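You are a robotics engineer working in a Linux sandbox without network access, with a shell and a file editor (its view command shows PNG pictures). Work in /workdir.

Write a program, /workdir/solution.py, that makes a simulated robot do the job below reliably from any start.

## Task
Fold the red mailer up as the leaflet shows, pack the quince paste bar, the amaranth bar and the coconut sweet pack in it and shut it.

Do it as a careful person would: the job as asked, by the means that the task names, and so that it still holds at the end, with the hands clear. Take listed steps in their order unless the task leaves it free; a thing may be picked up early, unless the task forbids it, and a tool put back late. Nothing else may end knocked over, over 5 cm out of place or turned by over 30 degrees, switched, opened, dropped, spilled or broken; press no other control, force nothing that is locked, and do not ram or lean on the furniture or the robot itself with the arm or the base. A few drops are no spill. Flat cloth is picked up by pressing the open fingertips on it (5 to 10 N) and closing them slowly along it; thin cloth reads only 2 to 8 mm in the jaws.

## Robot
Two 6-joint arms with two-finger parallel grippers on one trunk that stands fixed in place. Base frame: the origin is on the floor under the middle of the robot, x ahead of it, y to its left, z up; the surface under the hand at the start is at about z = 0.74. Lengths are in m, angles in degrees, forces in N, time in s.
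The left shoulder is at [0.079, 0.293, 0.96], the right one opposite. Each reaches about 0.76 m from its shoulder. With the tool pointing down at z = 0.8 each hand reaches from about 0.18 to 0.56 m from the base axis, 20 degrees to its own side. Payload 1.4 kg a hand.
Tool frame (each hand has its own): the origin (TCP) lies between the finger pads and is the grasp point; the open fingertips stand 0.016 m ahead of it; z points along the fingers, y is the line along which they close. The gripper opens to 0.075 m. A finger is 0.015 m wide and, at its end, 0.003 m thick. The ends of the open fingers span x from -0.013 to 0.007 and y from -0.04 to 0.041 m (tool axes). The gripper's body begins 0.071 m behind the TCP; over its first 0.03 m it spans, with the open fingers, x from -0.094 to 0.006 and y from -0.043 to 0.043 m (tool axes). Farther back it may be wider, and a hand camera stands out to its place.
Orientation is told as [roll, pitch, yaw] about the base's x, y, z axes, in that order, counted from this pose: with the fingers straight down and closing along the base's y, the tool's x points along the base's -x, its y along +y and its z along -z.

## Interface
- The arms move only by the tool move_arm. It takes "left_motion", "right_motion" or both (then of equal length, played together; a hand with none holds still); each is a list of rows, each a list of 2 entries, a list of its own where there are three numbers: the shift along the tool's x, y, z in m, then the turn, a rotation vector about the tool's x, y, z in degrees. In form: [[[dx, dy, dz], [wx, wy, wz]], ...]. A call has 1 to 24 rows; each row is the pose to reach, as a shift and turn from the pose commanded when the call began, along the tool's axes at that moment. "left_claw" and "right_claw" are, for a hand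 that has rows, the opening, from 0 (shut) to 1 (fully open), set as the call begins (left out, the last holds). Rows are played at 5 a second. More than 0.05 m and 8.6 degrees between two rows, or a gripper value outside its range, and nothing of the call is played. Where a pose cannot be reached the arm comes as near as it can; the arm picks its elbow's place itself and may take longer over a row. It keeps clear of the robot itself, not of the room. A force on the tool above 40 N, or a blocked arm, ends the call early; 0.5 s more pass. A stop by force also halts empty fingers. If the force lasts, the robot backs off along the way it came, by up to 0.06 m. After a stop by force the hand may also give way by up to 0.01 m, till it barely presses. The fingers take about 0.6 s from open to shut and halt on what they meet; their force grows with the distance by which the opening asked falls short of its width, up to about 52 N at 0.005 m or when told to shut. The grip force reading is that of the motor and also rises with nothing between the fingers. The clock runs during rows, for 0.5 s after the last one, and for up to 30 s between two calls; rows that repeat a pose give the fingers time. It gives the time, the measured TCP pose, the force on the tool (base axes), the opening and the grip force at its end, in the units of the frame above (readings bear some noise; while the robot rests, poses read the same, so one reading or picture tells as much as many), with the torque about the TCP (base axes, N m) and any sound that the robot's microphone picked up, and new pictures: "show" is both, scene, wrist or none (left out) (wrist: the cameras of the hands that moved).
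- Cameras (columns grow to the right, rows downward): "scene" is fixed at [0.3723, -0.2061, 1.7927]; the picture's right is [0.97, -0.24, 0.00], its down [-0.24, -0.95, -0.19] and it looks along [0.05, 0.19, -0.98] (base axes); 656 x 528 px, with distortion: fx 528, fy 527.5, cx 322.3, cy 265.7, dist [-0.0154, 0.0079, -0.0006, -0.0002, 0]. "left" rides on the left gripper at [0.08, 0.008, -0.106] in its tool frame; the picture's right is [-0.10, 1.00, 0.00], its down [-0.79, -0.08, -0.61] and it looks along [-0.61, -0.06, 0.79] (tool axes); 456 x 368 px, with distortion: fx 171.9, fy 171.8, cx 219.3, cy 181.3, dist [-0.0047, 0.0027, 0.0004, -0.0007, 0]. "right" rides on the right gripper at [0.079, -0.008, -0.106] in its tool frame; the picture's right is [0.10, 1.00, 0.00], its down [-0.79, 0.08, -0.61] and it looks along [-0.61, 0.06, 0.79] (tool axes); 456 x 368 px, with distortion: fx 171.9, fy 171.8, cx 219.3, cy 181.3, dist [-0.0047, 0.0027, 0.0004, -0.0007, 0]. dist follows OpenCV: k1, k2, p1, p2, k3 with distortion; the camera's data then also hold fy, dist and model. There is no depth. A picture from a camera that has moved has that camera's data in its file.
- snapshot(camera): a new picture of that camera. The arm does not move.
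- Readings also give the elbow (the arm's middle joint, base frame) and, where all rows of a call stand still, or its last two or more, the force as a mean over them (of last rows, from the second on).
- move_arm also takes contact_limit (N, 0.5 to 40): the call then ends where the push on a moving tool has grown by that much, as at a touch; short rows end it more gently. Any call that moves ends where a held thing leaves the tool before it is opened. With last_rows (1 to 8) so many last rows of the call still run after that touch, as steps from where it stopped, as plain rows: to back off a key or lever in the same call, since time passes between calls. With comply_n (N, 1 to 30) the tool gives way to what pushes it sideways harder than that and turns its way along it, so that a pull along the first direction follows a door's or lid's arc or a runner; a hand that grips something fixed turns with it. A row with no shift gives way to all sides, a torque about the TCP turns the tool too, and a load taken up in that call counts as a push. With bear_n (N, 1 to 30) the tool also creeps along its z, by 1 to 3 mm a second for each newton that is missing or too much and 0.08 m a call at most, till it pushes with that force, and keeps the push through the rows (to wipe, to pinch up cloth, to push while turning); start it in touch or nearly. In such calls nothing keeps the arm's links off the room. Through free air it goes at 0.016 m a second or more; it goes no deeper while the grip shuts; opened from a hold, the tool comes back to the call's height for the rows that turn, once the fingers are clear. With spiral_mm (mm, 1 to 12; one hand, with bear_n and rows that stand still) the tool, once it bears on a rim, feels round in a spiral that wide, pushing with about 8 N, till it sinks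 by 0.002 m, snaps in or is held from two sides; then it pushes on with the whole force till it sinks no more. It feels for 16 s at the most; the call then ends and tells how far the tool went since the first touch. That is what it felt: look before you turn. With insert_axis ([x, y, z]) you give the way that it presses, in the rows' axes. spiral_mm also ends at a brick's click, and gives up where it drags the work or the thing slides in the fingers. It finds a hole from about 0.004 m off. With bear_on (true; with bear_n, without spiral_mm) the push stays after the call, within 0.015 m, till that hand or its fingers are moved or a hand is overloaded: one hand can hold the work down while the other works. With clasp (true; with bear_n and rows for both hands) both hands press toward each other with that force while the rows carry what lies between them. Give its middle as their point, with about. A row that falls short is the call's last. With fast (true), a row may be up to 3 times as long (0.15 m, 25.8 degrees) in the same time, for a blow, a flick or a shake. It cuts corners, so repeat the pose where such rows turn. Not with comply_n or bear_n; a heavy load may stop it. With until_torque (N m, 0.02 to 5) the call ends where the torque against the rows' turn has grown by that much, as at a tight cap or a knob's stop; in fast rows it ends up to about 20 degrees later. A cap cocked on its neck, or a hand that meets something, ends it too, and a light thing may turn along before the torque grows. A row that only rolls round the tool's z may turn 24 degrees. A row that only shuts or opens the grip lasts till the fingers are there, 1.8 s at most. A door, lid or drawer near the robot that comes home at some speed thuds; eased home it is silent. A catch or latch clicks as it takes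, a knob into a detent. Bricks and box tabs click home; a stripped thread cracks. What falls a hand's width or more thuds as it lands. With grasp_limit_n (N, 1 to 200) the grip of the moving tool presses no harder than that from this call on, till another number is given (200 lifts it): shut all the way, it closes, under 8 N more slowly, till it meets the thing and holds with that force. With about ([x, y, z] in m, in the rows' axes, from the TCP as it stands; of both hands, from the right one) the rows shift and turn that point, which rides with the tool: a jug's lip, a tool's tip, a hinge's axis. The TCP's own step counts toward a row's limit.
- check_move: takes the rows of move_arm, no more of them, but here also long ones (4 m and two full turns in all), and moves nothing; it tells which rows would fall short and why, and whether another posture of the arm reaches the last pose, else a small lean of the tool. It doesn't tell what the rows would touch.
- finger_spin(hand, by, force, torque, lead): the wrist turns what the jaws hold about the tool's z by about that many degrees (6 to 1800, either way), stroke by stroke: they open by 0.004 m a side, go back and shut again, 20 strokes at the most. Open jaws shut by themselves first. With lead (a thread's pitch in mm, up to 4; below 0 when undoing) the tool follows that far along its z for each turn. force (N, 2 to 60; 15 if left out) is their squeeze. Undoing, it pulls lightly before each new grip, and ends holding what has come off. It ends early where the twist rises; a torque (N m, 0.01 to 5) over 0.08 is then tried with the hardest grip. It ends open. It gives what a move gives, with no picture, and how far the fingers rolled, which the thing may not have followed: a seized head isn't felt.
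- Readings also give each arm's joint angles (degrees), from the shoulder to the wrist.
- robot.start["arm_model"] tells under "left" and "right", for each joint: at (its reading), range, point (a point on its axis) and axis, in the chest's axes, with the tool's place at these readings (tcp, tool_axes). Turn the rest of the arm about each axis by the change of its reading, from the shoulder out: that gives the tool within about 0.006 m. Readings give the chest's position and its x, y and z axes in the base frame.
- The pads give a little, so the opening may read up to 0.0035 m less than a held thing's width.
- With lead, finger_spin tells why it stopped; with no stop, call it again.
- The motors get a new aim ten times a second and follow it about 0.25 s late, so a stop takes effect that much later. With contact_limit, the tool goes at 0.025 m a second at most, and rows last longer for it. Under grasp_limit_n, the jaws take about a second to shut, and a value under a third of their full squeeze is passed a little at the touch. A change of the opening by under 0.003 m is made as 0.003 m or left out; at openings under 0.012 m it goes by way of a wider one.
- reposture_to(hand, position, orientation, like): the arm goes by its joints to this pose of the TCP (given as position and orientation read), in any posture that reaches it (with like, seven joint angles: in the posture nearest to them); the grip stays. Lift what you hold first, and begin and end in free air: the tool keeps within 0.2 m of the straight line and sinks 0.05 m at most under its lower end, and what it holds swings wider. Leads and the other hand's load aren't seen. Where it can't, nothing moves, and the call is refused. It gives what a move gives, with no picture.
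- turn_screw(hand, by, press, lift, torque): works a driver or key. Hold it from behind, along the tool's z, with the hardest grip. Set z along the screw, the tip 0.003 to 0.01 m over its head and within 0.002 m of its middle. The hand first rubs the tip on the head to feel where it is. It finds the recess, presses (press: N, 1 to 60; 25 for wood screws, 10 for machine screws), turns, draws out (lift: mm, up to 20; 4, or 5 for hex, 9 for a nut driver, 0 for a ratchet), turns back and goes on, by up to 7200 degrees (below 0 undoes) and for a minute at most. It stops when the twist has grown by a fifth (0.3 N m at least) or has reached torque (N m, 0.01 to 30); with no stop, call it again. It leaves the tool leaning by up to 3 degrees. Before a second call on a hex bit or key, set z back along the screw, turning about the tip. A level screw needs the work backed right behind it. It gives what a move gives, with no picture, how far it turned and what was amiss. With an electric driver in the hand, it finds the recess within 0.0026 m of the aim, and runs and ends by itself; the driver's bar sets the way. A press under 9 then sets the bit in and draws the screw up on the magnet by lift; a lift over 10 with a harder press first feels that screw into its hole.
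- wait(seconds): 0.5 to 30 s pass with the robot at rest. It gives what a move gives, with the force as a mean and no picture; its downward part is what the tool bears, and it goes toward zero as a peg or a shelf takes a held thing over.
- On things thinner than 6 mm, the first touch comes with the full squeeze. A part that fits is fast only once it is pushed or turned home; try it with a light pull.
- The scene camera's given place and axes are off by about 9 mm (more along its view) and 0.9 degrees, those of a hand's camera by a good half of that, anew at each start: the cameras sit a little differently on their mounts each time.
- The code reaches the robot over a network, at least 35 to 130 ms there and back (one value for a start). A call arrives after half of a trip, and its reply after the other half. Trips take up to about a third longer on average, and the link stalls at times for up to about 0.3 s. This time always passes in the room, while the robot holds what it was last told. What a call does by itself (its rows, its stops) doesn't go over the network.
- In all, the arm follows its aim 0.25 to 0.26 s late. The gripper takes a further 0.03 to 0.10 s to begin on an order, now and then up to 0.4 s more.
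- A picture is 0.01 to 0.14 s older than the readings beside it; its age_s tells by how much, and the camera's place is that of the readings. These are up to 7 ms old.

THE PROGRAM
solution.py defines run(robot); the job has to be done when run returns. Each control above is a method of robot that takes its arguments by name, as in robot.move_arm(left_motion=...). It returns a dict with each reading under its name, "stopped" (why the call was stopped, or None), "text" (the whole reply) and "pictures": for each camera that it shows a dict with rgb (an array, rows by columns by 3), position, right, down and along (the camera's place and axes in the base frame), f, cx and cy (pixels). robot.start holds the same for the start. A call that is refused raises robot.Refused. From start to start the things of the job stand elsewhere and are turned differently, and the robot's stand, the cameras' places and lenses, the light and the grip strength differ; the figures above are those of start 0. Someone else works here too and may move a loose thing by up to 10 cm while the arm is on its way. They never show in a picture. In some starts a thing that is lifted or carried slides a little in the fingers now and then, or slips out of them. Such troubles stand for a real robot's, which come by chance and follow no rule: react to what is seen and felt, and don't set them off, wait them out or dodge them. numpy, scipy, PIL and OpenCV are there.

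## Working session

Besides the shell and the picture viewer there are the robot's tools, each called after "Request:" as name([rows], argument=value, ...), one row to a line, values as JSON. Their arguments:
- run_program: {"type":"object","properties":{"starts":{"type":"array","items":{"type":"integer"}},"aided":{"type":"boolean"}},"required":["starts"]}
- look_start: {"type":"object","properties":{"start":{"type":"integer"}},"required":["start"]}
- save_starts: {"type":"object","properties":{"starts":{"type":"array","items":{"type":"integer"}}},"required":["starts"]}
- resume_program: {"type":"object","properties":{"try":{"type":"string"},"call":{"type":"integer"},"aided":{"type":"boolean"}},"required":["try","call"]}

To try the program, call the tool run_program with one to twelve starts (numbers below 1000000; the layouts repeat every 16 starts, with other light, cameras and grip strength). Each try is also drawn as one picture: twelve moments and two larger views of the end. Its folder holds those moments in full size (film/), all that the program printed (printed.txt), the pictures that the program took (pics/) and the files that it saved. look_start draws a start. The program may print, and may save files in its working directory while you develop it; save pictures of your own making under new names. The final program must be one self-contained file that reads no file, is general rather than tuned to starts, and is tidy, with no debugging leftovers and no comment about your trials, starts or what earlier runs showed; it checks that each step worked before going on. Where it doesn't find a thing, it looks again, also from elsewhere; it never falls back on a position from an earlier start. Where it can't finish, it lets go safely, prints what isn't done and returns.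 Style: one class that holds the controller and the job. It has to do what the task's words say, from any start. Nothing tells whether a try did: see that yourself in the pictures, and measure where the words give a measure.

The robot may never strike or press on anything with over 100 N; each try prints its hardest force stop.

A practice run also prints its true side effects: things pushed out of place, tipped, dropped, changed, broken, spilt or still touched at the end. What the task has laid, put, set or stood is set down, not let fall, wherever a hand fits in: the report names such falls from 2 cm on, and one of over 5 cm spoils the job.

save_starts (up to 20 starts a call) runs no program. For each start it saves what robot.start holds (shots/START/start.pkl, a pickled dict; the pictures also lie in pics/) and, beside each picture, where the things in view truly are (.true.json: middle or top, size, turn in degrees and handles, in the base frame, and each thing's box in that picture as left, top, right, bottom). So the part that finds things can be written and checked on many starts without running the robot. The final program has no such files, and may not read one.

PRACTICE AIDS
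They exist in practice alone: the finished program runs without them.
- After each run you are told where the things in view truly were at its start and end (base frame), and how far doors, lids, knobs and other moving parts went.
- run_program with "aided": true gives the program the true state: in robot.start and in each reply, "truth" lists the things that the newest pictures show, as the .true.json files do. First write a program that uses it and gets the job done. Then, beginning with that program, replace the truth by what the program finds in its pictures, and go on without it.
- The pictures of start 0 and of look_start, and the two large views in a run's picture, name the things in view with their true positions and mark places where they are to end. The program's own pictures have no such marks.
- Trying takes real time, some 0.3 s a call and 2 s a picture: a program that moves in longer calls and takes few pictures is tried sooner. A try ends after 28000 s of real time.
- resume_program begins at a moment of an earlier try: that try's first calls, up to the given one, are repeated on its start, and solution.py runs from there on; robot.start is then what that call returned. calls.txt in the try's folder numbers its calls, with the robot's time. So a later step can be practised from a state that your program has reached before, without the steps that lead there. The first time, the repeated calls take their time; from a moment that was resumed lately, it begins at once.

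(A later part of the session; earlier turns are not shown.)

Request:
run_program(starts=[200003,200004,200005,200006,731235,731236,731237,731238,90007,90009,90012,90013])

```text
start 200003: the program ran to its end; ended at 644 s after 439 calls; force stops 1, the hardest at 40 N; side effects: none; picture: runs/111_start200003/film.png
truly, at the start (base frame, m): red mailer middle [0.475, -0.072, 0.741], turned -54.0 degrees; quince paste bar middle [0.386, 0.192, 0.75], turned -78.0 degrees; red mailer inside top [0.479, -0.069, 0.743], turned -54.0 degrees; amaranth bar middle [0.504, 0.41, 0.749], turned -97.0 degrees; coconut sweet pack middle [0.448, -0.377, 0.749], turned -29.0 degrees; red mailer left front ear middle [0.334, -0.026, 0.741], turned to -0.0 degrees (shut 90.0, open 0.0); red mailer front wall middle [0.405, -0.124, 0.741], turned to 0.0 degrees (shut 90.0, open 0.0); red mailer left outer wall middle [0.4, 0.031, 0.741], turned to -0.0 degrees (shut 90.0, open 0.0); red mailer left wall top middle [0.381, 0.057, 0.741], turned to 0.0 degrees (shut 90.0, open 0.0); red mailer left inner wall middle [0.362, 0.082, 0.741], turned to 0.0 degrees (shut 90.0, open 0.0); red mailer right front ear middle [0.478, -0.221, 0.741], turned to -0.0 degrees (shut 90.0, open 0.0); red mailer left back ear middle [0.473, 0.077, 0.741], turned to 0.0 degrees (shut 90.0, open 0.0); red mailer right outer wall middle [0.551, -0.174, 0.741], turned to -0.0 degrees (shut 90.0, open 0.0); red mailer back wall middle [0.546, -0.019, 0.741], turned to -0.0 degrees (shut 90.0, open 0.0); red mailer right wall top middle [0.57, -0.2, 0.741], turned to 0.0 degrees (shut 90.0, open 0.0); red mailer right inner wall middle [0.589, -0.226, 0.741], turned to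 0.0 degrees (shut 90.0, open 0.0)
truly, at the end (base frame, m): red mailer left wall top middle [0.358, 0.093, 0.8], turned to 81.7 degrees (shut 90.0, open 0.0); red mailer right wall top middle [0.396, -0.094, 0.8], turned to 80.2 degrees (shut 90.0, open 0.0); red mailer left outer wall middle [0.357, 0.096, 0.771], turned to 89.6 degrees (shut 90.0, open 0.0); red mailer left lid wing middle [0.36, 0.085, 0.776], turned to 89.8 degrees (shut 90.0, open 0.0); red mailer left inner wall middle [0.359, 0.089, 0.772], turned to 97.5 degrees (shut 90.0, open 0.0); red mailer right outer wall middle [0.396, -0.097, 0.771], turned to 89.6 degrees (shut 90.0, open 0.0); red mailer right inner wall middle [0.395, -0.09, 0.772], turned to 98.9 degrees (shut 90.0, open 0.0); red mailer front wall middle [0.319, -0.012, 0.77], turned to 89.3 degrees (shut 90.0, open 0.0); red mailer tuck flap middle [0.322, -0.012, 0.769], turned to 88.3 degrees (shut 90.0, open 0.0); red mailer lid middle [0.377, -0.001, 0.797], turned to 91.3 degrees (shut 90.0, open 0.0); red mailer back wall middle [0.434, 0.011, 0.771], turned to 91.0 degrees (shut 90.0, open 0.0)
truly, parts that move: red mailer left front ear turns from 90 (shut) to 0 (open) degrees: -0 at the start, -2.4 to 145.4 on the way, 89.5 at the end; red mailer front wall turns from 90 (shut) to 0 (open) degrees: 0 at the start, 0 to 134.8 on the way, 89.3 at the end; red mailer left outer wall turns from 90 (shut) to 0 (open) degrees: -0 at the start, -0.2 to 90.4 on the way, 89.6 at the end; red mailer left wall top turns from 90 (shut) to 0 (open) degrees: 0 at the start, -0.1 to 99.6 on the way, 81.7 at the end; red mailer left inner wall turns from 90 (shut) to 0 (open) degrees: 0 at the start, -0.1 to 110.5 on the way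, 97.5 at the end; red mailer right front ear turns from 90 (shut) to 0 (open) degrees: -0 at the start, -2.4 to 144.4 on the way, 89.5 at the end; red mailer left back ear turns from 90 (shut) to 0 (open) degrees: 0 at the start, -78.8 to 143.7 on the way, 89.5 at the end; red mailer right outer wall turns from 90 (shut) to 0 (open) degrees: -0 at the start, -0.1 to 90.5 on the way, 89.6 at the end
The mailer is folded, packed and shut.

start 200004: the program ran to its end; ended at 623 s after 410 calls; force stops 0; side effects: none; picture: runs/111_start200004/film.png
truly, at the start (base frame, m): red mailer middle [0.508, 0.201, 0.741], turned -162.0 degrees; quince paste bar middle [0.399, 0.447, 0.75], turned 147.0 degrees; red mailer inside top [0.509, 0.197, 0.743], turned -162.0 degrees; amaranth bar middle [0.631, 0.394, 0.749], turned -125.0 degrees; coconut sweet pack middle [0.408, -0.181, 0.749], turned 136.0 degrees; red mailer right front ear middle [0.366, 0.246, 0.741], turned to -0.0 degrees (shut 90.0, open 0.0); red mailer right inner wall middle [0.326, 0.141, 0.741], turned to 0.0 degrees (shut 90.0, open 0.0); red mailer right wall top middle [0.356, 0.151, 0.741], turned to 0.0 degrees (shut 90.0, open 0.0); red mailer right back ear middle [0.42, 0.081, 0.741], turned to 0.0 degrees (shut 90.0, open 0.0); red mailer right outer wall middle [0.387, 0.161, 0.741], turned to -0.0 degrees (shut 90.0, open 0.0); red mailer front wall middle [0.481, 0.284, 0.741], turned to 0.0 degrees (shut 90.0, open 0.0); red mailer right lid wing middle [0.46, 0.0, 0.741], turned to 0.0 degrees (shut 90.0, open 0.0); red mailer back wall middle [0.536, 0.117, 0.741], turned to -0.0 degrees (shut 90.0, open 0.0); red mailer lid middle [0.562, 0.035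, 0.741], turned to -0.0 degrees (shut 90.0, open 0.0); red mailer left front ear middle [0.596, 0.321, 0.741], turned to -0.0 degrees (shut 90.0, open 0.0); red mailer tuck flap middle [0.588, -0.044, 0.741], turned to -0.0 degrees (shut 90.0, open 0.0)
truly, at the end (base frame, m): red mailer left wall top middle [0.359, 0.091, 0.8], turned to 80.7 degrees (shut 90.0, open 0.0); red mailer right wall top middle [0.4, -0.095, 0.8], turned to 82.5 degrees (shut 90.0, open 0.0); red mailer left outer wall middle [0.359, 0.094, 0.771], turned to 89.6 degrees (shut 90.0, open 0.0); red mailer left lid wing middle [0.361, 0.083, 0.776], turned to 89.8 degrees (shut 90.0, open 0.0); red mailer left inner wall middle [0.36, 0.087, 0.772], turned to 98.5 degrees (shut 90.0, open 0.0); red mailer right outer wall middle [0.401, -0.098, 0.771], turned to 89.6 degrees (shut 90.0, open 0.0); red mailer right inner wall middle [0.399, -0.091, 0.772], turned to 96.7 degrees (shut 90.0, open 0.0); red mailer front wall middle [0.322, -0.015, 0.77], turned to 89.4 degrees (shut 90.0, open 0.0); red mailer tuck flap middle [0.325, -0.014, 0.769], turned to 88.1 degrees (shut 90.0, open 0.0); red mailer lid middle [0.38, -0.002, 0.797], turned to 91.4 degrees (shut 90.0, open 0.0); red mailer back wall middle [0.437, 0.01, 0.771], turned to 90.9 degrees (shut 90.0, open 0.0)
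truly, parts that move: red mailer right front ear turns from 90 (shut) to 0 (open) degrees: -0 at the start, -11.6 to 143.6 on the way, 89.5 at the end; red mailer right inner wall turns from 90 (shut) to 0 (open) degrees: 0 at the start, 0 to 110.6 on the way, 96.7 at the end; red mailer right wall top turns from 90 (shut) to 0 (open) degrees: 0 at the start, 0 to 98.8 on the way, 82.5 at the end; red mailer right back ear turns from 90 (shut) to 0 (open) degrees: 0 at the start, -78.9 to 142.2 on the way, 89.5 at the end; red mailer right outer wall turns from 90 (shut) to 0 (open) degrees: -0 at the start, -0.1 to 90.4 on the way, 89.6 at the end; red mailer front wall turns from 90 (shut) to 0 (open) degrees: 0 at the start, 0 to 140.3 on the way, 89.4 at the end; red mailer right lid wing turns from 90 (shut) to 0 (open) degrees: 0 at the start, 0 to 172 on the way, 90.7 at the end; red mailer back wall turns from 90 (shut) to 0 (open) degrees: -0 at the start, -0.1 to 162.1 on the way, 90.9 at the end
The mailer is folded, packed and shut.

start 200005: the program ran to its end; ended at 679 s after 459 calls; force stops 0; side effects: none; picture: runs/111_start200005/film.png
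truly, at the start (base frame, m): red mailer middle [0.453, 0.074, 0.741], turned 69.0 degrees; quince paste bar middle [0.362, 0.413, 0.75], turned 158.0 degrees; red mailer inside top [0.45, 0.075, 0.743], turned 69.0 degrees; amaranth bar middle [0.476, 0.407, 0.749], turned 61.0 degrees; coconut sweet pack middle [0.346, -0.312, 0.749], turned -16.0 degrees; red mailer left inner wall middle [0.386, -0.106, 0.741], turned to 0.0 degrees (shut 90.0, open 0.0); red mailer left wall top middle [0.397, -0.076, 0.741], turned to 0.0 degrees (shut 90.0, open 0.0); red mailer left outer wall middle [0.408, -0.046, 0.741], turned to -0.0 degrees (shut 90.0, open 0.0); red mailer right lid wing middle [0.327, 0.237, 0.741], turned to 0.0 degrees (shut 90.0, open 0.0); red mailer left front ear middle [0.492, -0.07, 0.741], turned to -0.0 degrees (shut 90.0, open 0.0); red mailer left back ear middle [0.33, -0.009, 0.741], turned to 0.0 degrees (shut 90.0, open 0.0)
truly, at the end (base frame, m): red mailer left wall top middle [0.36, 0.095, 0.8], turned to 80.3 degrees (shut 90.0, open 0.0); red mailer right wall top middle [0.397, -0.092, 0.8], turned to 81.8 degrees (shut 90.0, open 0.0); red mailer left outer wall middle [0.359, 0.098, 0.771], turned to 89.6 degrees (shut 90.0, open 0.0); red mailer left lid wing middle [0.362, 0.087, 0.776], turned to 89.0 degrees (shut 90.0, open 0.0); red mailer left inner wall middle [0.361, 0.091, 0.772], turned to 98.9 degrees (shut 90.0, open 0.0); red mailer right outer wall middle [0.397, -0.095, 0.771], turned to 89.6 degrees (shut 90.0, open 0.0); red mailer right inner wall middle [0.396, -0.088, 0.772], turned to 97.4 degrees (shut 90.0, open 0.0); red mailer front wall middle [0.32, -0.01, 0.77], turned to 89.5 degrees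 (shut 90.0, open 0.0); red mailer tuck flap middle [0.323, -0.01, 0.769], turned to 88.0 degrees (shut 90.0, open 0.0); red mailer lid middle [0.379, 0.001, 0.797], turned to 91.5 degrees (shut 90.0, open 0.0); red mailer back wall middle [0.436, 0.013, 0.771], turned to 90.8 degrees (shut 90.0, open 0.0)
truly, parts that move: red mailer left inner wall turns from 90 (shut) to 0 (open) degrees: 0 at the start, 0 to 112.1 on the way, 98.9 at the end; red mailer left wall top turns from 90 (shut) to 0 (open) degrees: 0 at the start, 0 to 99.6 on the way, 80.3 at the end; red mailer left outer wall turns from 90 (shut) to 0 (open) degrees: -0 at the start, -0 to 90.4 on the way, 89.6 at the end; red mailer right lid wing turns from 90 (shut) to 0 (open) degrees: 0 at the start, 0 to 172 on the way, 90.1 at the end; red mailer left front ear turns from 90 (shut) to 0 (open) degrees: -0 at the start, -6.9 to 148.8 on the way, 89.5 at the end; red mailer left back ear turns from 90 (shut) to 0 (open) degrees: 0 at the start, -78.9 to 139.7 on the way, 89.5 at the end; red mailer lid turns from 90 (shut) to 0 (open) degrees: -0 at the start, -30.3 to 91.5 on the way, 91.5 at the end; red mailer tuck flap turns from 90 (shut) to 0 (open) degrees: -0 at the start, -0 to 105.9 on the way, 88 at the end
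The mailer is folded, packed and shut.

start 200006: the program ran to its end; ended at 667 s after 452 calls; force stops 0; side effects: none; picture: runs/111_start200006/film.png
truly, at the start (base frame, m): red mailer middle [0.502, -0.119, 0.741], turned 38.0 degrees; quince paste bar middle [0.54, 0.263, 0.75], turned -155.0 degrees; red mailer inside top [0.5, -0.116, 0.743], turned 38.0 degrees; amaranth bar middle [0.428, 0.212, 0.749], turned -106.0 degrees; coconut sweet pack middle [0.398, -0.41, 0.749], turned -45.0 degrees; red mailer tuck flap middle [0.344, 0.084, 0.741], turned to -0.0 degrees (shut 90.0, open 0.0); red mailer left lid wing middle [0.309, -0.047, 0.741], turned to 0.0 degrees (shut 90.0, open 0.0); red mailer left back ear middle [0.353, -0.125, 0.741], turned to 0.0 degrees (shut 90.0, open 0.0); red mailer lid middle [0.395, 0.018, 0.741], turned to -0.0 degrees (shut 90.0, open 0.0); red mailer left inner wall middle [0.351, -0.237, 0.741], turned to 0.0 degrees (shut 90.0, open 0.0); red mailer left wall top middle [0.376, -0.217, 0.741], turned to 0.0 degrees (shut 90.0, open 0.0); red mailer left outer wall middle [0.402, -0.198, 0.741], turned to -0.0 degrees (shut 90.0, open 0.0); red mailer right lid wing middle [0.48, 0.086, 0.741], turned to 0.0 degrees (shut 90.0, open 0.0); red mailer back wall middle [0.448, -0.05, 0.741], turned to -0.0 degrees (shut 90.0, open 0.0); red mailer left front ear middle [0.46, -0.262, 0.741], turned to -0.0 degrees (shut 90.0, open 0.0); red mailer right back ear middle [0.544, 0.024, 0.741], turned to 0.0 degrees (shut 90.0, open 0.0)
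truly, at the end (base frame, m): red mailer middle [0.379, 0.001, 0.741], turned -76.0 degrees; red mailer left wall top middle [0.355, 0.093, 0.8], turned to 81.2 degrees (shut 90.0, open 0.0); red mailer right wall top middle [0.402, -0.092, 0.8], turned to 79.0 degrees (shut 90.0, open 0.0); red mailer left outer wall middle [0.355, 0.096, 0.771], turned to 89.6 degrees (shut 90.0, open 0.0); red mailer left inner wall middle [0.356, 0.089, 0.772], turned to 98.0 degrees (shut 90.0, open 0.0); red mailer left lid wing middle [0.358, 0.085, 0.776], turned to 90.3 degrees (shut 90.0, open 0.0); red mailer right outer wall middle [0.403, -0.095, 0.771], turned to 89.6 degrees (shut 90.0, open 0.0); red mailer right inner wall middle [0.401, -0.088, 0.772], turned to 100.2 degrees (shut 90.0, open 0.0); red mailer front wall middle [0.321, -0.014, 0.77], turned to 89.6 degrees (shut 90.0, open 0.0); red mailer tuck flap middle [0.324, -0.013, 0.769], turned to 88.0 degrees (shut 90.0, open 0.0); red mailer lid middle [0.38, 0.001, 0.797], turned to 91.5 degrees (shut 90.0, open 0.0); red mailer back wall middle [0.436, 0.015, 0.771], turned to 90.8 degrees (shut 90.0, open 0.0)
truly, parts that move: red mailer tuck flap turns from 90 (shut) to 0 (open) degrees: -0 at the start, -6.4 to 102.6 on the way, 88 at the end; red mailer left lid wing turns from 90 (shut) to 0 (open) degrees: 0 at the start, 0 to 172 on the way, 90.3 at the end; red mailer left back ear turns from 90 (shut) to 0 (open) degrees: 0 at the start, -77 to 140.9 on the way, 89.5 at the end; red mailer lid turns from 90 (shut) to 0 (open) degrees: -0 at the start, -31 to 91.5 on the way, 91.5 at the end; red mailer left inner wall turns from 90 (shut) to 0 (open) degrees: 0 at the start, -0.9 to 107.2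 on the way, 98 at the end; red mailer left wall top turns from 90 (shut) to 0 (open) degrees: 0 at the start, -0.1 to 99.5 on the way, 81.2 at the end; red mailer left outer wall turns from 90 (shut) to 0 (open) degrees: -0 at the start, -0 to 90.4 on the way, 89.6 at the end; red mailer right lid wing turns from 90 (shut) to 0 (open) degrees: 0 at the start, 0 to 172 on the way, 90 at the end
The mailer is folded, packed and shut.

start 731235: the program ran to its end; ended at 636 s after 430 calls; force stops 0; side effects: none; picture: runs/111_start731235/film.png
truly, at the start (base frame, m): red mailer middle [0.475, -0.072, 0.741], turned -54.0 degrees; quince paste bar middle [0.386, 0.192, 0.75], turned -78.0 degrees; red mailer inside top [0.479, -0.069, 0.743], turned -54.0 degrees; amaranth bar middle [0.504, 0.41, 0.749], turned -97.0 degrees; coconut sweet pack middle [0.448, -0.377, 0.749], turned -29.0 degrees; red mailer front wall middle [0.405, -0.124, 0.741], turned to 0.0 degrees (shut 90.0, open 0.0); red mailer left front ear middle [0.334, -0.026, 0.741], turned to -0.0 degrees (shut 90.0, open 0.0); red mailer right front ear middle [0.478, -0.221, 0.741], turned to -0.0 degrees (shut 90.0, open 0.0); red mailer left outer wall middle [0.4, 0.031, 0.741], turned to -0.0 degrees (shut 90.0, open 0.0); red mailer left wall top middle [0.381, 0.057, 0.741], turned to 0.0 degrees (shut 90.0, open 0.0); red mailer left inner wall middle [0.362, 0.082, 0.741], turned to 0.0 degrees (shut 90.0, open 0.0); red mailer right outer wall middle [0.551, -0.174, 0.741], turned to -0.0 degrees (shut 90.0, open 0.0); red mailer back wall middle [0.546, -0.019, 0.741], turned to -0.0 degrees (shut 90.0, open 0.0); red mailer right wall top middle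 [0.57, -0.2, 0.741], turned to 0.0 degrees (shut 90.0, open 0.0); red mailer left back ear middle [0.473, 0.077, 0.741], turned to 0.0 degrees (shut 90.0, open 0.0); red mailer right inner wall middle [0.589, -0.226, 0.741], turned to 0.0 degrees (shut 90.0, open 0.0)
truly, at the end (base frame, m): red mailer left wall top middle [0.36, 0.091, 0.8], turned to 82.6 degrees (shut 90.0, open 0.0); red mailer right wall top middle [0.399, -0.095, 0.8], turned to 81.0 degrees (shut 90.0, open 0.0); red mailer left outer wall middle [0.359, 0.094, 0.771], turned to 89.6 degrees (shut 90.0, open 0.0); red mailer left inner wall middle [0.361, 0.087, 0.772], turned to 96.6 degrees (shut 90.0, open 0.0); red mailer left lid wing middle [0.362, 0.083, 0.776], turned to 91.4 degrees (shut 90.0, open 0.0); red mailer right outer wall middle [0.4, -0.098, 0.771], turned to 89.6 degrees (shut 90.0, open 0.0); red mailer right inner wall middle [0.398, -0.091, 0.772], turned to 98.2 degrees (shut 90.0, open 0.0); red mailer front wall middle [0.321, -0.014, 0.77], turned to 89.4 degrees (shut 90.0, open 0.0); red mailer tuck flap middle [0.324, -0.014, 0.769], turned to 88.2 degrees (shut 90.0, open 0.0); red mailer lid middle [0.38, -0.002, 0.797], turned to 91.3 degrees (shut 90.0, open 0.0); red mailer back wall middle [0.437, 0.01, 0.771], turned to 91.0 degrees (shut 90.0, open 0.0)
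truly, parts that move: red mailer front wall turns from 90 (shut) to 0 (open) degrees: 0 at the start, 0 to 139.8 on the way, 89.4 at the end; red mailer left front ear turns from 90 (shut) to 0 (open) degrees: -0 at the start, -10.5 to 142.4 on the way, 89.5 at the end; red mailer right front ear turns from 90 (shut) to 0 (open) degrees: -0 at the start, -10.5 to 141.6 on the way, 89.5 at the end; red mailer left outer wall turns from 90 (shut) to 0 (open) degrees: -0 at the start, -0.4 to 90.4 on the way, 89.6 at the end; red mailer left wall top turns from 90 (shut) to 0 (open) degrees: 0 at the start, -0.1 to 99.6 on the way, 82.6 at the end; red mailer left inner wall turns from 90 (shut) to 0 (open) degrees: 0 at the start, 0 to 106.1 on the way, 96.6 at the end; red mailer right outer wall turns from 90 (shut) to 0 (open) degrees: -0 at the start, -0 to 90.4 on the way, 89.6 at the end; red mailer back wall turns from 90 (shut) to 0 (open) degrees: -0 at the start, -0.1 to 161.4 on the way, 91 at the end
The mailer is folded, packed and shut.

start 731236: the program ran to its end; ended at 635 s after 407 calls; force stops 0; side effects: none; picture: runs/111_start731236/film.png
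truly, at the start (base frame, m): red mailer middle [0.508, 0.201, 0.741], turned -162.0 degrees; quince paste bar middle [0.399, 0.447, 0.75], turned 147.0 degrees; red mailer inside top [0.509, 0.197, 0.743], turned -162.0 degrees; amaranth bar middle [0.63, 0.394, 0.749], turned -125.0 degrees; coconut sweet pack middle [0.408, -0.181, 0.749], turned 136.0 degrees; red mailer right front ear middle [0.366, 0.246, 0.741], turned to -0.0 degrees (shut 90.0, open 0.0); red mailer right inner wall middle [0.326, 0.141, 0.741], turned to 0.0 degrees (shut 90.0, open 0.0); red mailer right wall top middle [0.356, 0.151, 0.741], turned to 0.0 degrees (shut 90.0, open 0.0); red mailer right outer wall middle [0.387, 0.161, 0.741], turned to -0.0 degrees (shut 90.0, open 0.0); red mailer right back ear middle [0.42, 0.081, 0.741], turned to 0.0 degrees (shut 90.0, open 0.0); red mailer right lid wing middle [0.46, 0.0, 0.741], turned to 0.0 degrees (shut 90.0, open 0.0); red mailer front wall middle [0.481, 0.284, 0.741], turned to 0.0 degrees (shut 90.0, open 0.0); red mailer back wall middle [0.536, 0.117, 0.741], turned to -0.0 degrees (shut 90.0, open 0.0); red mailer lid middle [0.562, 0.035, 0.741], turned to -0.0 degrees (shut 90.0, open 0.0); red mailer left front ear middle [0.596, 0.321, 0.741], turned to -0.0 degrees (shut 90.0, open 0.0); red mailer tuck flap middle [0.588, -0.043, 0.741], turned to -0.0 degrees (shut 90.0, open 0.0)
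truly, at the end (base frame, m): red mailer left wall top middle [0.36, 0.092, 0.8], turned to 81.1 degrees (shut 90.0, open 0.0); red mailer right wall top middle [0.397, -0.095, 0.8], turned to 80.6 degrees (shut 90.0, open 0.0); red mailer left outer wall middle [0.359, 0.095, 0.771], turned to 89.6 degrees (shut 90.0, open 0.0); red mailer left inner wall middle [0.361, 0.088, 0.772], turned to 98.1 degrees (shut 90.0, open 0.0); red mailer left lid wing middle [0.362, 0.084, 0.776], turned to 90.3 degrees (shut 90.0, open 0.0); red mailer right outer wall middle [0.397, -0.098, 0.771], turned to 89.6 degrees (shut 90.0, open 0.0); red mailer right inner wall middle [0.396, -0.091, 0.772], turned to 98.6 degrees (shut 90.0, open 0.0); red mailer front wall middle [0.32, -0.013, 0.77], turned to 89.4 degrees (shut 90.0, open 0.0); red mailer tuck flap middle [0.323, -0.012, 0.769], turned to 88.1 degrees (shut 90.0, open 0.0); red mailer lid middle [0.379, -0.001, 0.797], turned to 91.4 degrees (shut 90.0, open 0.0); red mailer back wall middle [0.436, 0.01, 0.771], turned to 90.9 degrees (shut 90.0, open 0.0)
truly, parts that move: red mailer right front ear turns from 90 (shut) to 0 (open) degrees: -0 at the start, -13 to 143.6 on the way, 89.5 at the end; red mailer right inner wall turns from 90 (shut) to 0 (open) degrees: 0 at the start, 0 to 111.8 on the way, 98.6 at the end; red mailer right wall top turns from 90 (shut) to 0 (open) degrees: 0 at the start, 0 to 98.5 on the way, 80.6 at the end; red mailer right outer wall turns from 90 (shut) to 0 (open) degrees: -0 at the start, -0 to 90.5 on the way, 89.6 at the end; red mailer right back ear turns from 90 (shut) to 0 (open) degrees: 0 at the start, -78.8 to 143.1 on the way, 89.5 at the end; red mailer right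 lid wing turns from 90 (shut) to 0 (open) degrees: 0 at the start, 0 to 172 on the way, 90.5 at the end; red mailer front wall turns from 90 (shut) to 0 (open) degrees: 0 at the start, 0 to 141 on the way, 89.4 at the end; red mailer back wall turns from 90 (shut) to 0 (open) degrees: -0 at the start, -0.1 to 161.1 on the way, 90.9 at the end
The mailer is folded, packed and shut.

start 731237: the program ran to its end; ended at 672 s after 455 calls; force stops 0; side effects: none; picture: runs/111_start731237/film.png
truly, at the start (base frame, m): red mailer middle [0.453, 0.074, 0.741], turned 69.0 degrees; quince paste bar middle [0.362, 0.413, 0.75], turned 158.0 degrees; red mailer inside top [0.449, 0.075, 0.743], turned 69.0 degrees; amaranth bar middle [0.476, 0.408, 0.749], turned 61.0 degrees; coconut sweet pack middle [0.346, -0.312, 0.749], turned -16.0 degrees; red mailer right lid wing middle [0.327, 0.237, 0.741], turned to 0.0 degrees (shut 90.0, open 0.0); red mailer left back ear middle [0.33, -0.009, 0.741], turned to 0.0 degrees (shut 90.0, open 0.0); red mailer left lid wing middle [0.251, 0.034, 0.741], turned to 0.0 degrees (shut 90.0, open 0.0); red mailer lid middle [0.29, 0.135, 0.741], turned to -0.0 degrees (shut 90.0, open 0.0); red mailer right back ear middle [0.415, 0.217, 0.741], turned to 0.0 degrees (shut 90.0, open 0.0); red mailer tuck flap middle [0.212, 0.164, 0.741], turned to -0.0 degrees (shut 90.0, open 0.0); red mailer left wall top middle [0.397, -0.076, 0.741], turned to 0.0 degrees (shut 90.0, open 0.0); red mailer left inner wall middle [0.386, -0.106, 0.741], turned to 0.0 degrees (shut 90.0, open 0.0); red mailer left outer wall middle [0.408, -0.046, 0.741], turned to -0.0 degrees (shut 90.0, open 0.0); red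 mailer back wall middle [0.371, 0.105, 0.741], turned to -0.0 degrees (shut 90.0, open 0.0); red mailer right outer wall middle [0.498, 0.193, 0.741], turned to -0.0 degrees (shut 90.0, open 0.0)
truly, at the end (base frame, m): red mailer left wall top middle [0.36, 0.097, 0.8], turned to 80.4 degrees (shut 90.0, open 0.0); red mailer right wall top middle [0.396, -0.09, 0.8], turned to 80.4 degrees (shut 90.0, open 0.0); red mailer left outer wall middle [0.359, 0.1, 0.771], turned to 89.6 degrees (shut 90.0, open 0.0); red mailer left lid wing middle [0.362, 0.089, 0.776], turned to 90.1 degrees (shut 90.0, open 0.0); red mailer left inner wall middle [0.36, 0.093, 0.772], turned to 98.8 degrees (shut 90.0, open 0.0); red mailer right outer wall middle [0.396, -0.093, 0.771], turned to 89.6 degrees (shut 90.0, open 0.0); red mailer right inner wall middle [0.395, -0.086, 0.772], turned to 98.8 degrees (shut 90.0, open 0.0); red mailer front wall middle [0.32, -0.008, 0.77], turned to 89.6 degrees (shut 90.0, open 0.0); red mailer lid middle [0.378, 0.004, 0.797], turned to 91.5 degrees (shut 90.0, open 0.0); red mailer tuck flap middle [0.323, -0.007, 0.769], turned to 88.0 degrees (shut 90.0, open 0.0); red mailer back wall middle [0.435, 0.015, 0.771], turned to 90.8 degrees (shut 90.0, open 0.0)
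truly, parts that move: red mailer right lid wing turns from 90 (shut) to 0 (open) degrees: 0 at the start, 0 to 172 on the way, 89.7 at the end; red mailer left back ear turns from 90 (shut) to 0 (open) degrees: 0 at the start, -78.9 to 144.3 on the way, 89.5 at the end; red mailer left lid wing turns from 90 (shut) to 0 (open) degrees: 0 at the start, 0 to 172 on the way, 90.1 at the end; red mailer lid turns from 90 (shut) to 0 (open) degrees: -0 at the start, -30.4 to 91.5 on the way, 91.5 at the end; red mailer right back ear turns from 90 (shut) to 0 (open) degrees: 0 at the start, -78.9 to 141.6 on the way, 89.5 at the end; red mailer tuck flap turns from 90 (shut) to 0 (open) degrees: -0 at the start, -0 to 111.4 on the way, 88 at the end; red mailer left wall top turns from 90 (shut) to 0 (open) degrees: 0 at the start, 0 to 99.5 on the way, 80.4 at the end; red mailer left inner wall turns from 90 (shut) to 0 (open) degrees: 0 at the start, 0 to 109.5 on the way, 98.8 at the end
The mailer is folded, packed and shut.

start 731238: the program ran to its end; ended at 659 s after 433 calls; force stops 1, the hardest at 40 N; side effects: none; picture: runs/111_start731238/film.png
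truly, at the start (base frame, m): red mailer middle [0.502, -0.119, 0.741], turned 38.0 degrees; quince paste bar middle [0.54, 0.263, 0.75], turned -155.0 degrees; red mailer inside top [0.5, -0.116, 0.743], turned 38.0 degrees; amaranth bar middle [0.428, 0.212, 0.749], turned -106.0 degrees; coconut sweet pack middle [0.398, -0.41, 0.749], turned -45.0 degrees; red mailer left wall top middle [0.376, -0.217, 0.741], turned to 0.0 degrees (shut 90.0, open 0.0); red mailer left inner wall middle [0.351, -0.237, 0.741], turned to 0.0 degrees (shut 90.0, open 0.0); red mailer left outer wall middle [0.402, -0.198, 0.741], turned to -0.0 degrees (shut 90.0, open 0.0); red mailer left front ear middle [0.46, -0.262, 0.741], turned to -0.0 degrees (shut 90.0, open 0.0); red mailer left back ear middle [0.353, -0.125, 0.741], turned to 0.0 degrees (shut 90.0, open 0.0); red mailer tuck flap middle [0.344, 0.084, 0.741], turned to -0.0 degrees (shut 90.0, open 0.0); red mailer front wall middle [0.556, -0.188, 0.741], turned to 0.0 degrees (shut 90.0, open 0.0); red mailer back wall middle [0.448, -0.05, 0.741], turned to -0.0 degrees (shut 90.0, open 0.0); red mailer left lid wing middle [0.309, -0.047, 0.741], turned to 0.0 degrees (shut 90.0, open 0.0); red mailer lid middle [0.395, 0.018, 0.741], turned to -0.0 degrees (shut 90.0, open 0.0); red mailer right lid wing middle [0.48, 0.086, 0.741], turned to 0.0 degrees (shut 90.0, open 0.0)
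truly, at the end (base frame, m): red mailer middle [0.382, -0.001, 0.741], turned -75.0 degrees; red mailer left wall top middle [0.357, 0.091, 0.8], turned to 81.6 degrees (shut 90.0, open 0.0); red mailer left outer wall middle [0.356, 0.094, 0.771], turned to 89.6 degrees (shut 90.0, open 0.0); red mailer right wall top middle [0.406, -0.093, 0.8], turned to 79.5 degrees (shut 90.0, open 0.0); red mailer left inner wall middle [0.358, 0.088, 0.772], turned to 97.6 degrees (shut 90.0, open 0.0); red mailer left lid wing middle [0.36, 0.083, 0.776], turned to 90.2 degrees (shut 90.0, open 0.0); red mailer right outer wall middle [0.407, -0.096, 0.771], turned to 89.6 degrees (shut 90.0, open 0.0); red mailer right inner wall middle [0.405, -0.089, 0.772], turned to 99.7 degrees (shut 90.0, open 0.0); red mailer front wall middle [0.325, -0.016, 0.77], turned to 89.6 degrees (shut 90.0, open 0.0); red mailer tuck flap middle [0.327, -0.015, 0.769], turned to 88.0 degrees (shut 90.0, open 0.0); red mailer lid middle [0.382, -0.001, 0.797], turned to 91.5 degrees (shut 90.0, open 0.0); red mailer back wall middle [0.438, 0.014, 0.771], turned to 90.8 degrees (shut 90.0, open 0.0)
truly, parts that move: red mailer left wall top turns from 90 (shut) to 0 (open) degrees: 0 at the start, -0.1 to 99.6 on the way, 81.6 at the end; red mailer left inner wall turns from 90 (shut) to 0 (open) degrees: 0 at the start, 0 to 107.8 on the way, 97.6 at the end; red mailer left outer wall turns from 90 (shut) to 0 (open) degrees: -0 at the start, -0.1 to 90.4 on the way, 89.6 at the end; red mailer left front ear turns from 90 (shut) to 0 (open) degrees: -0 at the start, -13.6 to 144.7 on the way, 89.5 at the end; red mailer left back ear turns from 90 (shut) to 0 (open) degrees: 0 at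 the start, -76.7 to 147.4 on the way, 89.5 at the end; red mailer tuck flap turns from 90 (shut) to 0 (open) degrees: -0 at the start, -0 to 100.3 on the way, 88 at the end; red mailer front wall turns from 90 (shut) to 0 (open) degrees: 0 at the start, 0 to 141.3 on the way, 89.6 at the end; red mailer back wall turns from 90 (shut) to 0 (open) degrees: -0 at the start, -0.1 to 160.5 on the way, 90.8 at the end
The mailer is folded, packed and shut.

start 90007: the program ran to its end; ended at 654 s after 440 calls; force stops 0; side effects: none; picture: runs/111_start90007/film.png
truly, at the start (base frame, m): red mailer middle [0.407, 0.125, 0.741], turned 125.0 degrees; quince paste bar middle [0.263, 0.486, 0.75], turned 134.0 degrees; red mailer inside top [0.404, 0.123, 0.743], turned 125.0 degrees; amaranth bar middle [0.407, 0.454, 0.749], turned -173.0 degrees; coconut sweet pack middle [0.4, -0.289, 0.749], turned -179.0 degrees; red mailer lid middle [0.264, 0.025, 0.741], turned to -0.0 degrees (shut 90.0, open 0.0); red mailer right inner wall middle [0.297, 0.282, 0.741], turned to 0.0 degrees (shut 90.0, open 0.0); red mailer right wall top middle [0.316, 0.256, 0.741], turned to 0.0 degrees (shut 90.0, open 0.0); red mailer left lid wing middle [0.325, -0.065, 0.741], turned to 0.0 degrees (shut 90.0, open 0.0); red mailer tuck flap middle [0.196, -0.022, 0.741], turned to -0.0 degrees (shut 90.0, open 0.0); red mailer back wall middle [0.335, 0.074, 0.741], turned to -0.0 degrees (shut 90.0, open 0.0); red mailer right outer wall middle [0.334, 0.229, 0.741], turned to -0.0 degrees (shut 90.0, open 0.0); red mailer right front ear middle [0.409, 0.274, 0.741], turned to -0.0 degrees (shut 90.0, open 0.0); red mailer left back ear middle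 [0.405, -0.024, 0.741], turned to 0.0 degrees (shut 90.0, open 0.0); red mailer right lid wing middle [0.201, 0.113, 0.741], turned to 0.0 degrees (shut 90.0, open 0.0); red mailer right back ear middle [0.267, 0.174, 0.741], turned to 0.0 degrees (shut 90.0, open 0.0)
truly, at the end (base frame, m): red mailer left wall top middle [0.36, 0.09, 0.8], turned to 80.8 degrees (shut 90.0, open 0.0); red mailer right wall top middle [0.397, -0.097, 0.8], turned to 79.4 degrees (shut 90.0, open 0.0); red mailer left outer wall middle [0.36, 0.093, 0.771], turned to 89.6 degrees (shut 90.0, open 0.0); red mailer left lid wing middle [0.362, 0.082, 0.776], turned to 89.8 degrees (shut 90.0, open 0.0); red mailer left inner wall middle [0.361, 0.086, 0.772], turned to 98.4 degrees (shut 90.0, open 0.0); red mailer right outer wall middle [0.397, -0.1, 0.771], turned to 89.6 degrees (shut 90.0, open 0.0); red mailer right inner wall middle [0.396, -0.093, 0.772], turned to 99.8 degrees (shut 90.0, open 0.0); red mailer front wall middle [0.32, -0.015, 0.77], turned to 89.6 degrees (shut 90.0, open 0.0); red mailer tuck flap middle [0.323, -0.014, 0.769], turned to 88.0 degrees (shut 90.0, open 0.0); red mailer lid middle [0.379, -0.003, 0.797], turned to 91.5 degrees (shut 90.0, open 0.0); red mailer back wall middle [0.436, 0.008, 0.771], turned to 90.8 degrees (shut 90.0, open 0.0)
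truly, parts that move: red mailer lid turns from 90 (shut) to 0 (open) degrees: -0 at the start, -28.4 to 91.5 on the way, 91.5 at the end; red mailer right inner wall turns from 90 (shut) to 0 (open) degrees: 0 at the start, 0 to 111.3 on the way, 99.8 at the end; red mailer right wall top turns from 90 (shut) to 0 (open) degrees: 0 at the start, 0 to 97.4 on the way, 79.4 at the end; red mailer left lid wing turns from 90 (shut) to 0 (open) degrees: 0 at the start, 0 to 172 on the way, 89.8 at the end; red mailer tuck flap turns from 90 (shut) to 0 (open) degrees: -0 at the start, -0 to 105.6 on the way, 88 at the end; red mailer back wall turns from 90 (shut) to 0 (open) degrees: -0 at the start, -0.1 to 160.8 on the way, 90.8 at the end; red mailer right outer wall turns from 90 (shut) to 0 (open) degrees: -0 at the start, -0.1 to 90.5 on the way, 89.6 at the end; red mailer right front ear turns from 90 (shut) to 0 (open) degrees: -0 at the start, -7.9 to 140.4 on the way, 89.5 at the end
The mailer is folded, packed and shut.

start 90009: the program ran to its end; ended at 746 s after 492 calls; force stops 0; side effects: none; picture: runs/111_start90009/film.png
truly, at the start (base frame, m): red mailer middle [0.428, 0.205, 0.741], turned -58.0 degrees; quince paste bar middle [0.291, 0.439, 0.75], turned -42.0 degrees; red mailer inside top [0.431, 0.207, 0.743], turned -58.0 degrees; amaranth bar middle [0.466, 0.524, 0.749], turned 162.0 degrees; coconut sweet pack middle [0.379, -0.205, 0.749], turned 129.0 degrees; red mailer left inner wall middle [0.326, 0.367, 0.741], turned to 0.0 degrees (shut 90.0, open 0.0); red mailer left wall top middle [0.343, 0.34, 0.741], turned to 0.0 degrees (shut 90.0, open 0.0); red mailer left outer wall middle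 [0.36, 0.313, 0.741], turned to -0.0 degrees (shut 90.0, open 0.0); red mailer left front ear middle [0.29, 0.262, 0.741], turned to -0.0 degrees (shut 90.0, open 0.0); red mailer left back ear middle [0.437, 0.353, 0.741], turned to 0.0 degrees (shut 90.0, open 0.0); red mailer right front ear middle [0.418, 0.056, 0.741], turned to -0.0 degrees (shut 90.0, open 0.0); red mailer front wall middle [0.353, 0.158, 0.741], turned to 0.0 degrees (shut 90.0, open 0.0); red mailer back wall middle [0.502, 0.251, 0.741], turned to -0.0 degrees (shut 90.0, open 0.0); red mailer left lid wing middle [0.519, 0.39, 0.741], turned to 0.0 degrees (shut 90.0, open 0.0); red mailer right outer wall middle [0.495, 0.096, 0.741], turned to -0.0 degrees (shut 90.0, open 0.0); red mailer right wall top middle [0.512, 0.069, 0.741], turned to 0.0 degrees (shut 90.0, open 0.0)
truly, at the end (base frame, m): red mailer left wall top middle [0.361, 0.091, 0.8], turned to 79.7 degrees (shut 90.0, open 0.0); red mailer right wall top middle [0.4, -0.095, 0.8], turned to 80.6 degrees (shut 90.0, open 0.0); red mailer left outer wall middle [0.36, 0.095, 0.771], turned to 89.6 degrees (shut 90.0, open 0.0); red mailer left inner wall middle [0.361, 0.088, 0.772], turned to 99.5 degrees (shut 90.0, open 0.0); red mailer left lid wing middle [0.363, 0.083, 0.776], turned to 90.2 degrees (shut 90.0, open 0.0); red mailer right outer wall middle [0.401, -0.098, 0.771], turned to 89.6 degrees (shut 90.0, open 0.0); red mailer right lid wing middle [0.399, -0.087, 0.776], turned to 89.9 degrees (shut 90.0, open 0.0); red mailer right inner wall middle [0.399, -0.091, 0.772], turned to 98.6 degrees (shut 90.0, open 0.0); red mailer front wall middle [0.322, -0.014, 0.77], turned to 89.4 degrees (shut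 90.0, open 0.0); red mailer tuck flap middle [0.325, -0.013, 0.769], turned to 88.1 degrees (shut 90.0, open 0.0); red mailer lid middle [0.381, -0.002, 0.797], turned to 91.5 degrees (shut 90.0, open 0.0); red mailer back wall middle [0.438, 0.01, 0.771], turned to 90.9 degrees (shut 90.0, open 0.0)
truly, parts that move: red mailer left inner wall turns from 90 (shut) to 0 (open) degrees: 0 at the start, -0.1 to 110.8 on the way, 99.5 at the end; red mailer left wall top turns from 90 (shut) to 0 (open) degrees: 0 at the start, -0.1 to 99.6 on the way, 79.7 at the end; red mailer left outer wall turns from 90 (shut) to 0 (open) degrees: -0 at the start, -0 to 90.4 on the way, 89.6 at the end; red mailer left front ear turns from 90 (shut) to 0 (open) degrees: -0 at the start, -7.4 to 150.3 on the way, 89.5 at the end; red mailer left back ear turns from 90 (shut) to 0 (open) degrees: 0 at the start, -78.9 to 141.2 on the way, 89.5 at the end; red mailer right front ear turns from 90 (shut) to 0 (open) degrees: -0 at the start, -7.4 to 140.5 on the way, 89.5 at the end; red mailer front wall turns from 90 (shut) to 0 (open) degrees: 0 at the start, 0 to 138.3 on the way, 89.4 at the end; red mailer back wall turns from 90 (shut) to 0 (open) degrees: -0 at the start, -0 to 161.8 on the way, 90.9 at the end
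The mailer is folded, packed and shut.

start 90012: the program ran to its end; ended at 808 s after 523 calls; force stops 0; side effects: none; picture: runs/111_start90012/film.png
truly, at the start (base frame, m): red mailer middle [0.386, 0.015, 0.741], turned -84.0 degrees; quince paste bar middle [0.333, 0.281, 0.75], turned -149.0 degrees; red mailer inside top [0.39, 0.016, 0.743], turned -84.0 degrees; amaranth bar middle [0.581, 0.278, 0.749], turned 22.0 degrees; coconut sweet pack middle [0.531, -0.208, 0.749], turned -17.0 degrees; red mailer left inner wall middle [0.365, 0.206, 0.741], turned to 0.0 degrees (shut 90.0, open 0.0); red mailer left wall top middle [0.369, 0.174, 0.741], turned to 0.0 degrees (shut 90.0, open 0.0); red mailer left outer wall middle [0.372, 0.142, 0.741], turned to -0.0 degrees (shut 90.0, open 0.0); red mailer right front ear middle [0.314, -0.115, 0.741], turned to -0.0 degrees (shut 90.0, open 0.0); red mailer front wall middle [0.299, 0.005, 0.741], turned to 0.0 degrees (shut 90.0, open 0.0); red mailer left front ear middle [0.287, 0.126, 0.741], turned to -0.0 degrees (shut 90.0, open 0.0); red mailer left back ear middle [0.459, 0.145, 0.741], turned to 0.0 degrees (shut 90.0, open 0.0); red mailer right outer wall middle [0.401, -0.112, 0.741], turned to -0.0 degrees (shut 90.0, open 0.0); red mailer right wall top middle [0.404, -0.144, 0.741], turned to 0.0 degrees (shut 90.0, open 0.0); red mailer right inner wall middle [0.408, -0.175, 0.741], turned to 0.0 degrees (shut 90.0, open 0.0); red mailer right back ear middle [0.486, -0.096, 0.741], turned to 0.0 degrees (shut 90.0, open 0.0)
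truly, at the end (base frame, m): red mailer left wall top middle [0.356, 0.091, 0.8], turned to 82.4 degrees (shut 90.0, open 0.0); red mailer right wall top middle [0.398, -0.095, 0.8], turned to 80.5 degrees (shut 90.0, open 0.0); red mailer left outer wall middle [0.356, 0.094, 0.771], turned to 89.6 degrees (shut 90.0, open 0.0); red mailer left inner wall middle [0.357, 0.087, 0.772], turned to 96.8 degrees (shut 90.0, open 0.0); red mailer left lid wing middle [0.359, 0.082, 0.776], turned to 90.8 degrees (shut 90.0, open 0.0); red mailer right outer wall middle [0.399, -0.098, 0.771], turned to 89.6 degrees (shut 90.0, open 0.0); red mailer right lid wing middle [0.397, -0.087, 0.776], turned to 90.0 degrees (shut 90.0, open 0.0); red mailer right inner wall middle [0.397, -0.091, 0.772], turned to 98.7 degrees (shut 90.0, open 0.0); red mailer front wall middle [0.319, -0.015, 0.77], turned to 89.5 degrees (shut 90.0, open 0.0); red mailer tuck flap middle [0.322, -0.014, 0.769], turned to 88.1 degrees (shut 90.0, open 0.0); red mailer lid middle [0.378, -0.002, 0.797], turned to 91.4 degrees (shut 90.0, open 0.0); red mailer back wall middle [0.434, 0.011, 0.771], turned to 90.9 degrees (shut 90.0, open 0.0)
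truly, parts that move: red mailer left inner wall turns from 90 (shut) to 0 (open) degrees: 0 at the start, -0.1 to 110.4 on the way, 96.8 at the end; red mailer left wall top turns from 90 (shut) to 0 (open) degrees: 0 at the start, 0 to 99.5 on the way, 82.4 at the end; red mailer left outer wall turns from 90 (shut) to 0 (open) degrees: -0 at the start, -0 to 90.4 on the way, 89.6 at the end; red mailer right front ear turns from 90 (shut) to 0 (open) degrees: -0 at the start, -14.1 to 141.6 on the way, 89.5 at the end; red mailer front wall turns from 90 (shut) to 0 (open) degrees: 0 at the start, 0 to 141.5 on the way, 89.5 at the end; red mailer left front ear turns from 90 (shut) to 0 (open) degrees: -0 at the start, -14.1 to 146.8 on the way, 89.5 at the end; red mailer left back ear turns from 90 (shut) to 0 (open) degrees: 0 at the start, -78.7 to 146.9 on the way, 89.5 at the end; red mailer right outer wall turns from 90 (shut) to 0 (open) degrees: -0 at the start, -0 to 90.4 on the way, 89.6 at the end
The mailer is folded, packed and shut.

start 90013: the program ran to its end; ended at 851 s after 605 calls; force stops 0; side effects: none; picture: runs/111_start90013/film.png
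truly, at the start (base frame, m): red mailer middle [0.547, 0.09, 0.741], turned 95.0 degrees; quince paste bar middle [0.352, 0.322, 0.75], turned 163.0 degrees; red mailer inside top [0.543, 0.09, 0.743], turned 95.0 degrees; amaranth bar middle [0.446, 0.421, 0.749], turned -103.0 degrees; coconut sweet pack middle [0.452, -0.249, 0.749], turned -139.0 degrees; red mailer tuck flap middle [0.29, 0.069, 0.741], turned to -0.0 degrees (shut 90.0, open 0.0); red mailer left lid wing middle [0.38, -0.032, 0.741], turned to 0.0 degrees (shut 90.0, open 0.0); red mailer lid middle [0.373, 0.076, 0.741], turned to -0.0 degrees (shut 90.0, open 0.0); red mailer right lid wing middle [0.363, 0.184, 0.741], turned to 0.0 degrees (shut 90.0, open 0.0); red mailer left back ear middle [0.47, -0.038, 0.741], turned to 0.0 degrees (shut 90.0, open 0.0); red mailer back wall middle [0.459, 0.083, 0.741], turned to -0.0 degrees (shut 90.0, open 0.0); red mailer right back ear middle [0.45, 0.204, 0.741], turned to 0.0 degrees (shut 90.0, open 0.0); red mailer right inner wall middle [0.531, 0.281, 0.741], turned to 0.0 degrees (shut 90.0, open 0.0); red mailer right wall top middle [0.533, 0.249, 0.741], turned to 0.0 degrees (shut 90.0, open 0.0); red mailer right outer wall middle [0.536, 0.217, 0.741], turned to -0.0 degrees (shut 90.0, open 0.0); red mailer left outer wall middle [0.557, -0.037, 0.741], turned to -0.0 degrees (shut 90.0, open 0.0)
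truly, at the end (base frame, m): red mailer left wall top middle [0.359, 0.096, 0.8], turned to 81.3 degrees (shut 90.0, open 0.0); red mailer right wall top middle [0.399, -0.09, 0.8], turned to 80.2 degrees (shut 90.0, open 0.0); red mailer left outer wall middle [0.359, 0.1, 0.771], turned to 89.6 degrees (shut 90.0, open 0.0); red mailer left lid wing middle [0.361, 0.089, 0.776], turned to 89.0 degrees (shut 90.0, open 0.0); red mailer left inner wall middle [0.36, 0.093, 0.772], turned to 98.0 degrees (shut 90.0, open 0.0); red mailer right outer wall middle [0.4, -0.093, 0.771], turned to 89.6 degrees (shut 90.0, open 0.0); red mailer right inner wall middle [0.399, -0.086, 0.772], turned to 99.0 degrees (shut 90.0, open 0.0); red mailer lid middle [0.38, 0.003, 0.797], turned to 91.5 degrees (shut 90.0, open 0.0); red mailer front wall middle [0.321, -0.009, 0.77], turned to 89.4 degrees (shut 90.0, open 0.0); red mailer tuck flap middle [0.324, -0.008, 0.769], turned to 88.0 degrees (shut 90.0, open 0.0); red mailer back wall middle [0.437, 0.016, 0.771], turned to 90.8 degrees (shut 90.0, open 0.0)
truly, parts that move: red mailer tuck flap turns from 90 (shut) to 0 (open) degrees: -0 at the start, -0 to 102.3 on the way, 88 at the end; red mailer left lid wing turns from 90 (shut) to 0 (open) degrees: 0 at the start, 0 to 172 on the way, 89 at the end; red mailer lid turns from 90 (shut) to 0 (open) degrees: -0 at the start, -29.3 to 91.5 on the way, 91.5 at the end; red mailer right lid wing turns from 90 (shut) to 0 (open) degrees: 0 at the start, 0 to 172 on the way, 90.3 at the end; red mailer left back ear turns from 90 (shut) to 0 (open) degrees: 0 at the start, -78 to 147 on the way, 89.5 at the end; red mailer back wall turns from 90 (shut) to 0 (open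) degrees: -0 at the start, -0.1 to 160.9 on the way, 90.8 at the end; red mailer right back ear turns from 90 (shut) to 0 (open) degrees: 0 at the start, -78 to 142.6 on the way, 89.5 at the end; red mailer right inner wall turns from 90 (shut) to 0 (open) degrees: 0 at the start, 0 to 112 on the way, 99 at the end
The mailer is folded, packed and shut.
```

```bash
cd /workdir && cmp solution.py dev/solution_109.py && echo same && ls -d runs/111_* && ls runs/111_start90013 && ls runs/111_start90013/pics | grep scene | grep png | tail -6
```

```text
same
runs/111_start200003
runs/111_start200004
runs/111_start200005
runs/111_start200006
runs/111_start731235
runs/111_start731236
runs/111_start731237
runs/111_start731238
runs/111_start90007
runs/111_start90009
runs/111_start90012
runs/111_start90013
calls.txt
film
film.png
pics
printed.txt
solution.py
552_scene.png
567_scene.png
580_scene.png
597_scene.png
618_scene.png
633_scene.png
```

```bash
cd /workdir && for d in runs/111_start90012 runs/111_start90013 runs/111_start200003 runs/111_start731238 runs/110_start106 runs/110_start103; do echo "== $d"; cat $d/printed.txt | tail -20; grep -n -i "force" $d/calls.txt | head -5; done
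```

```text
== runs/111_start90012
The mailer is folded, packed and shut.
== runs/111_start90013
The mailer is folded, packed and shut.
== runs/111_start200003
The mailer is folded, packed and shut.
== runs/111_start731238
The mailer is folded, packed and shut.
== runs/110_start106
The mailer is folded, packed and shut.
== runs/110_start103
While trying to start the flaps: the left hand was stopped on its way.
The mailer is folded, packed and shut.
```

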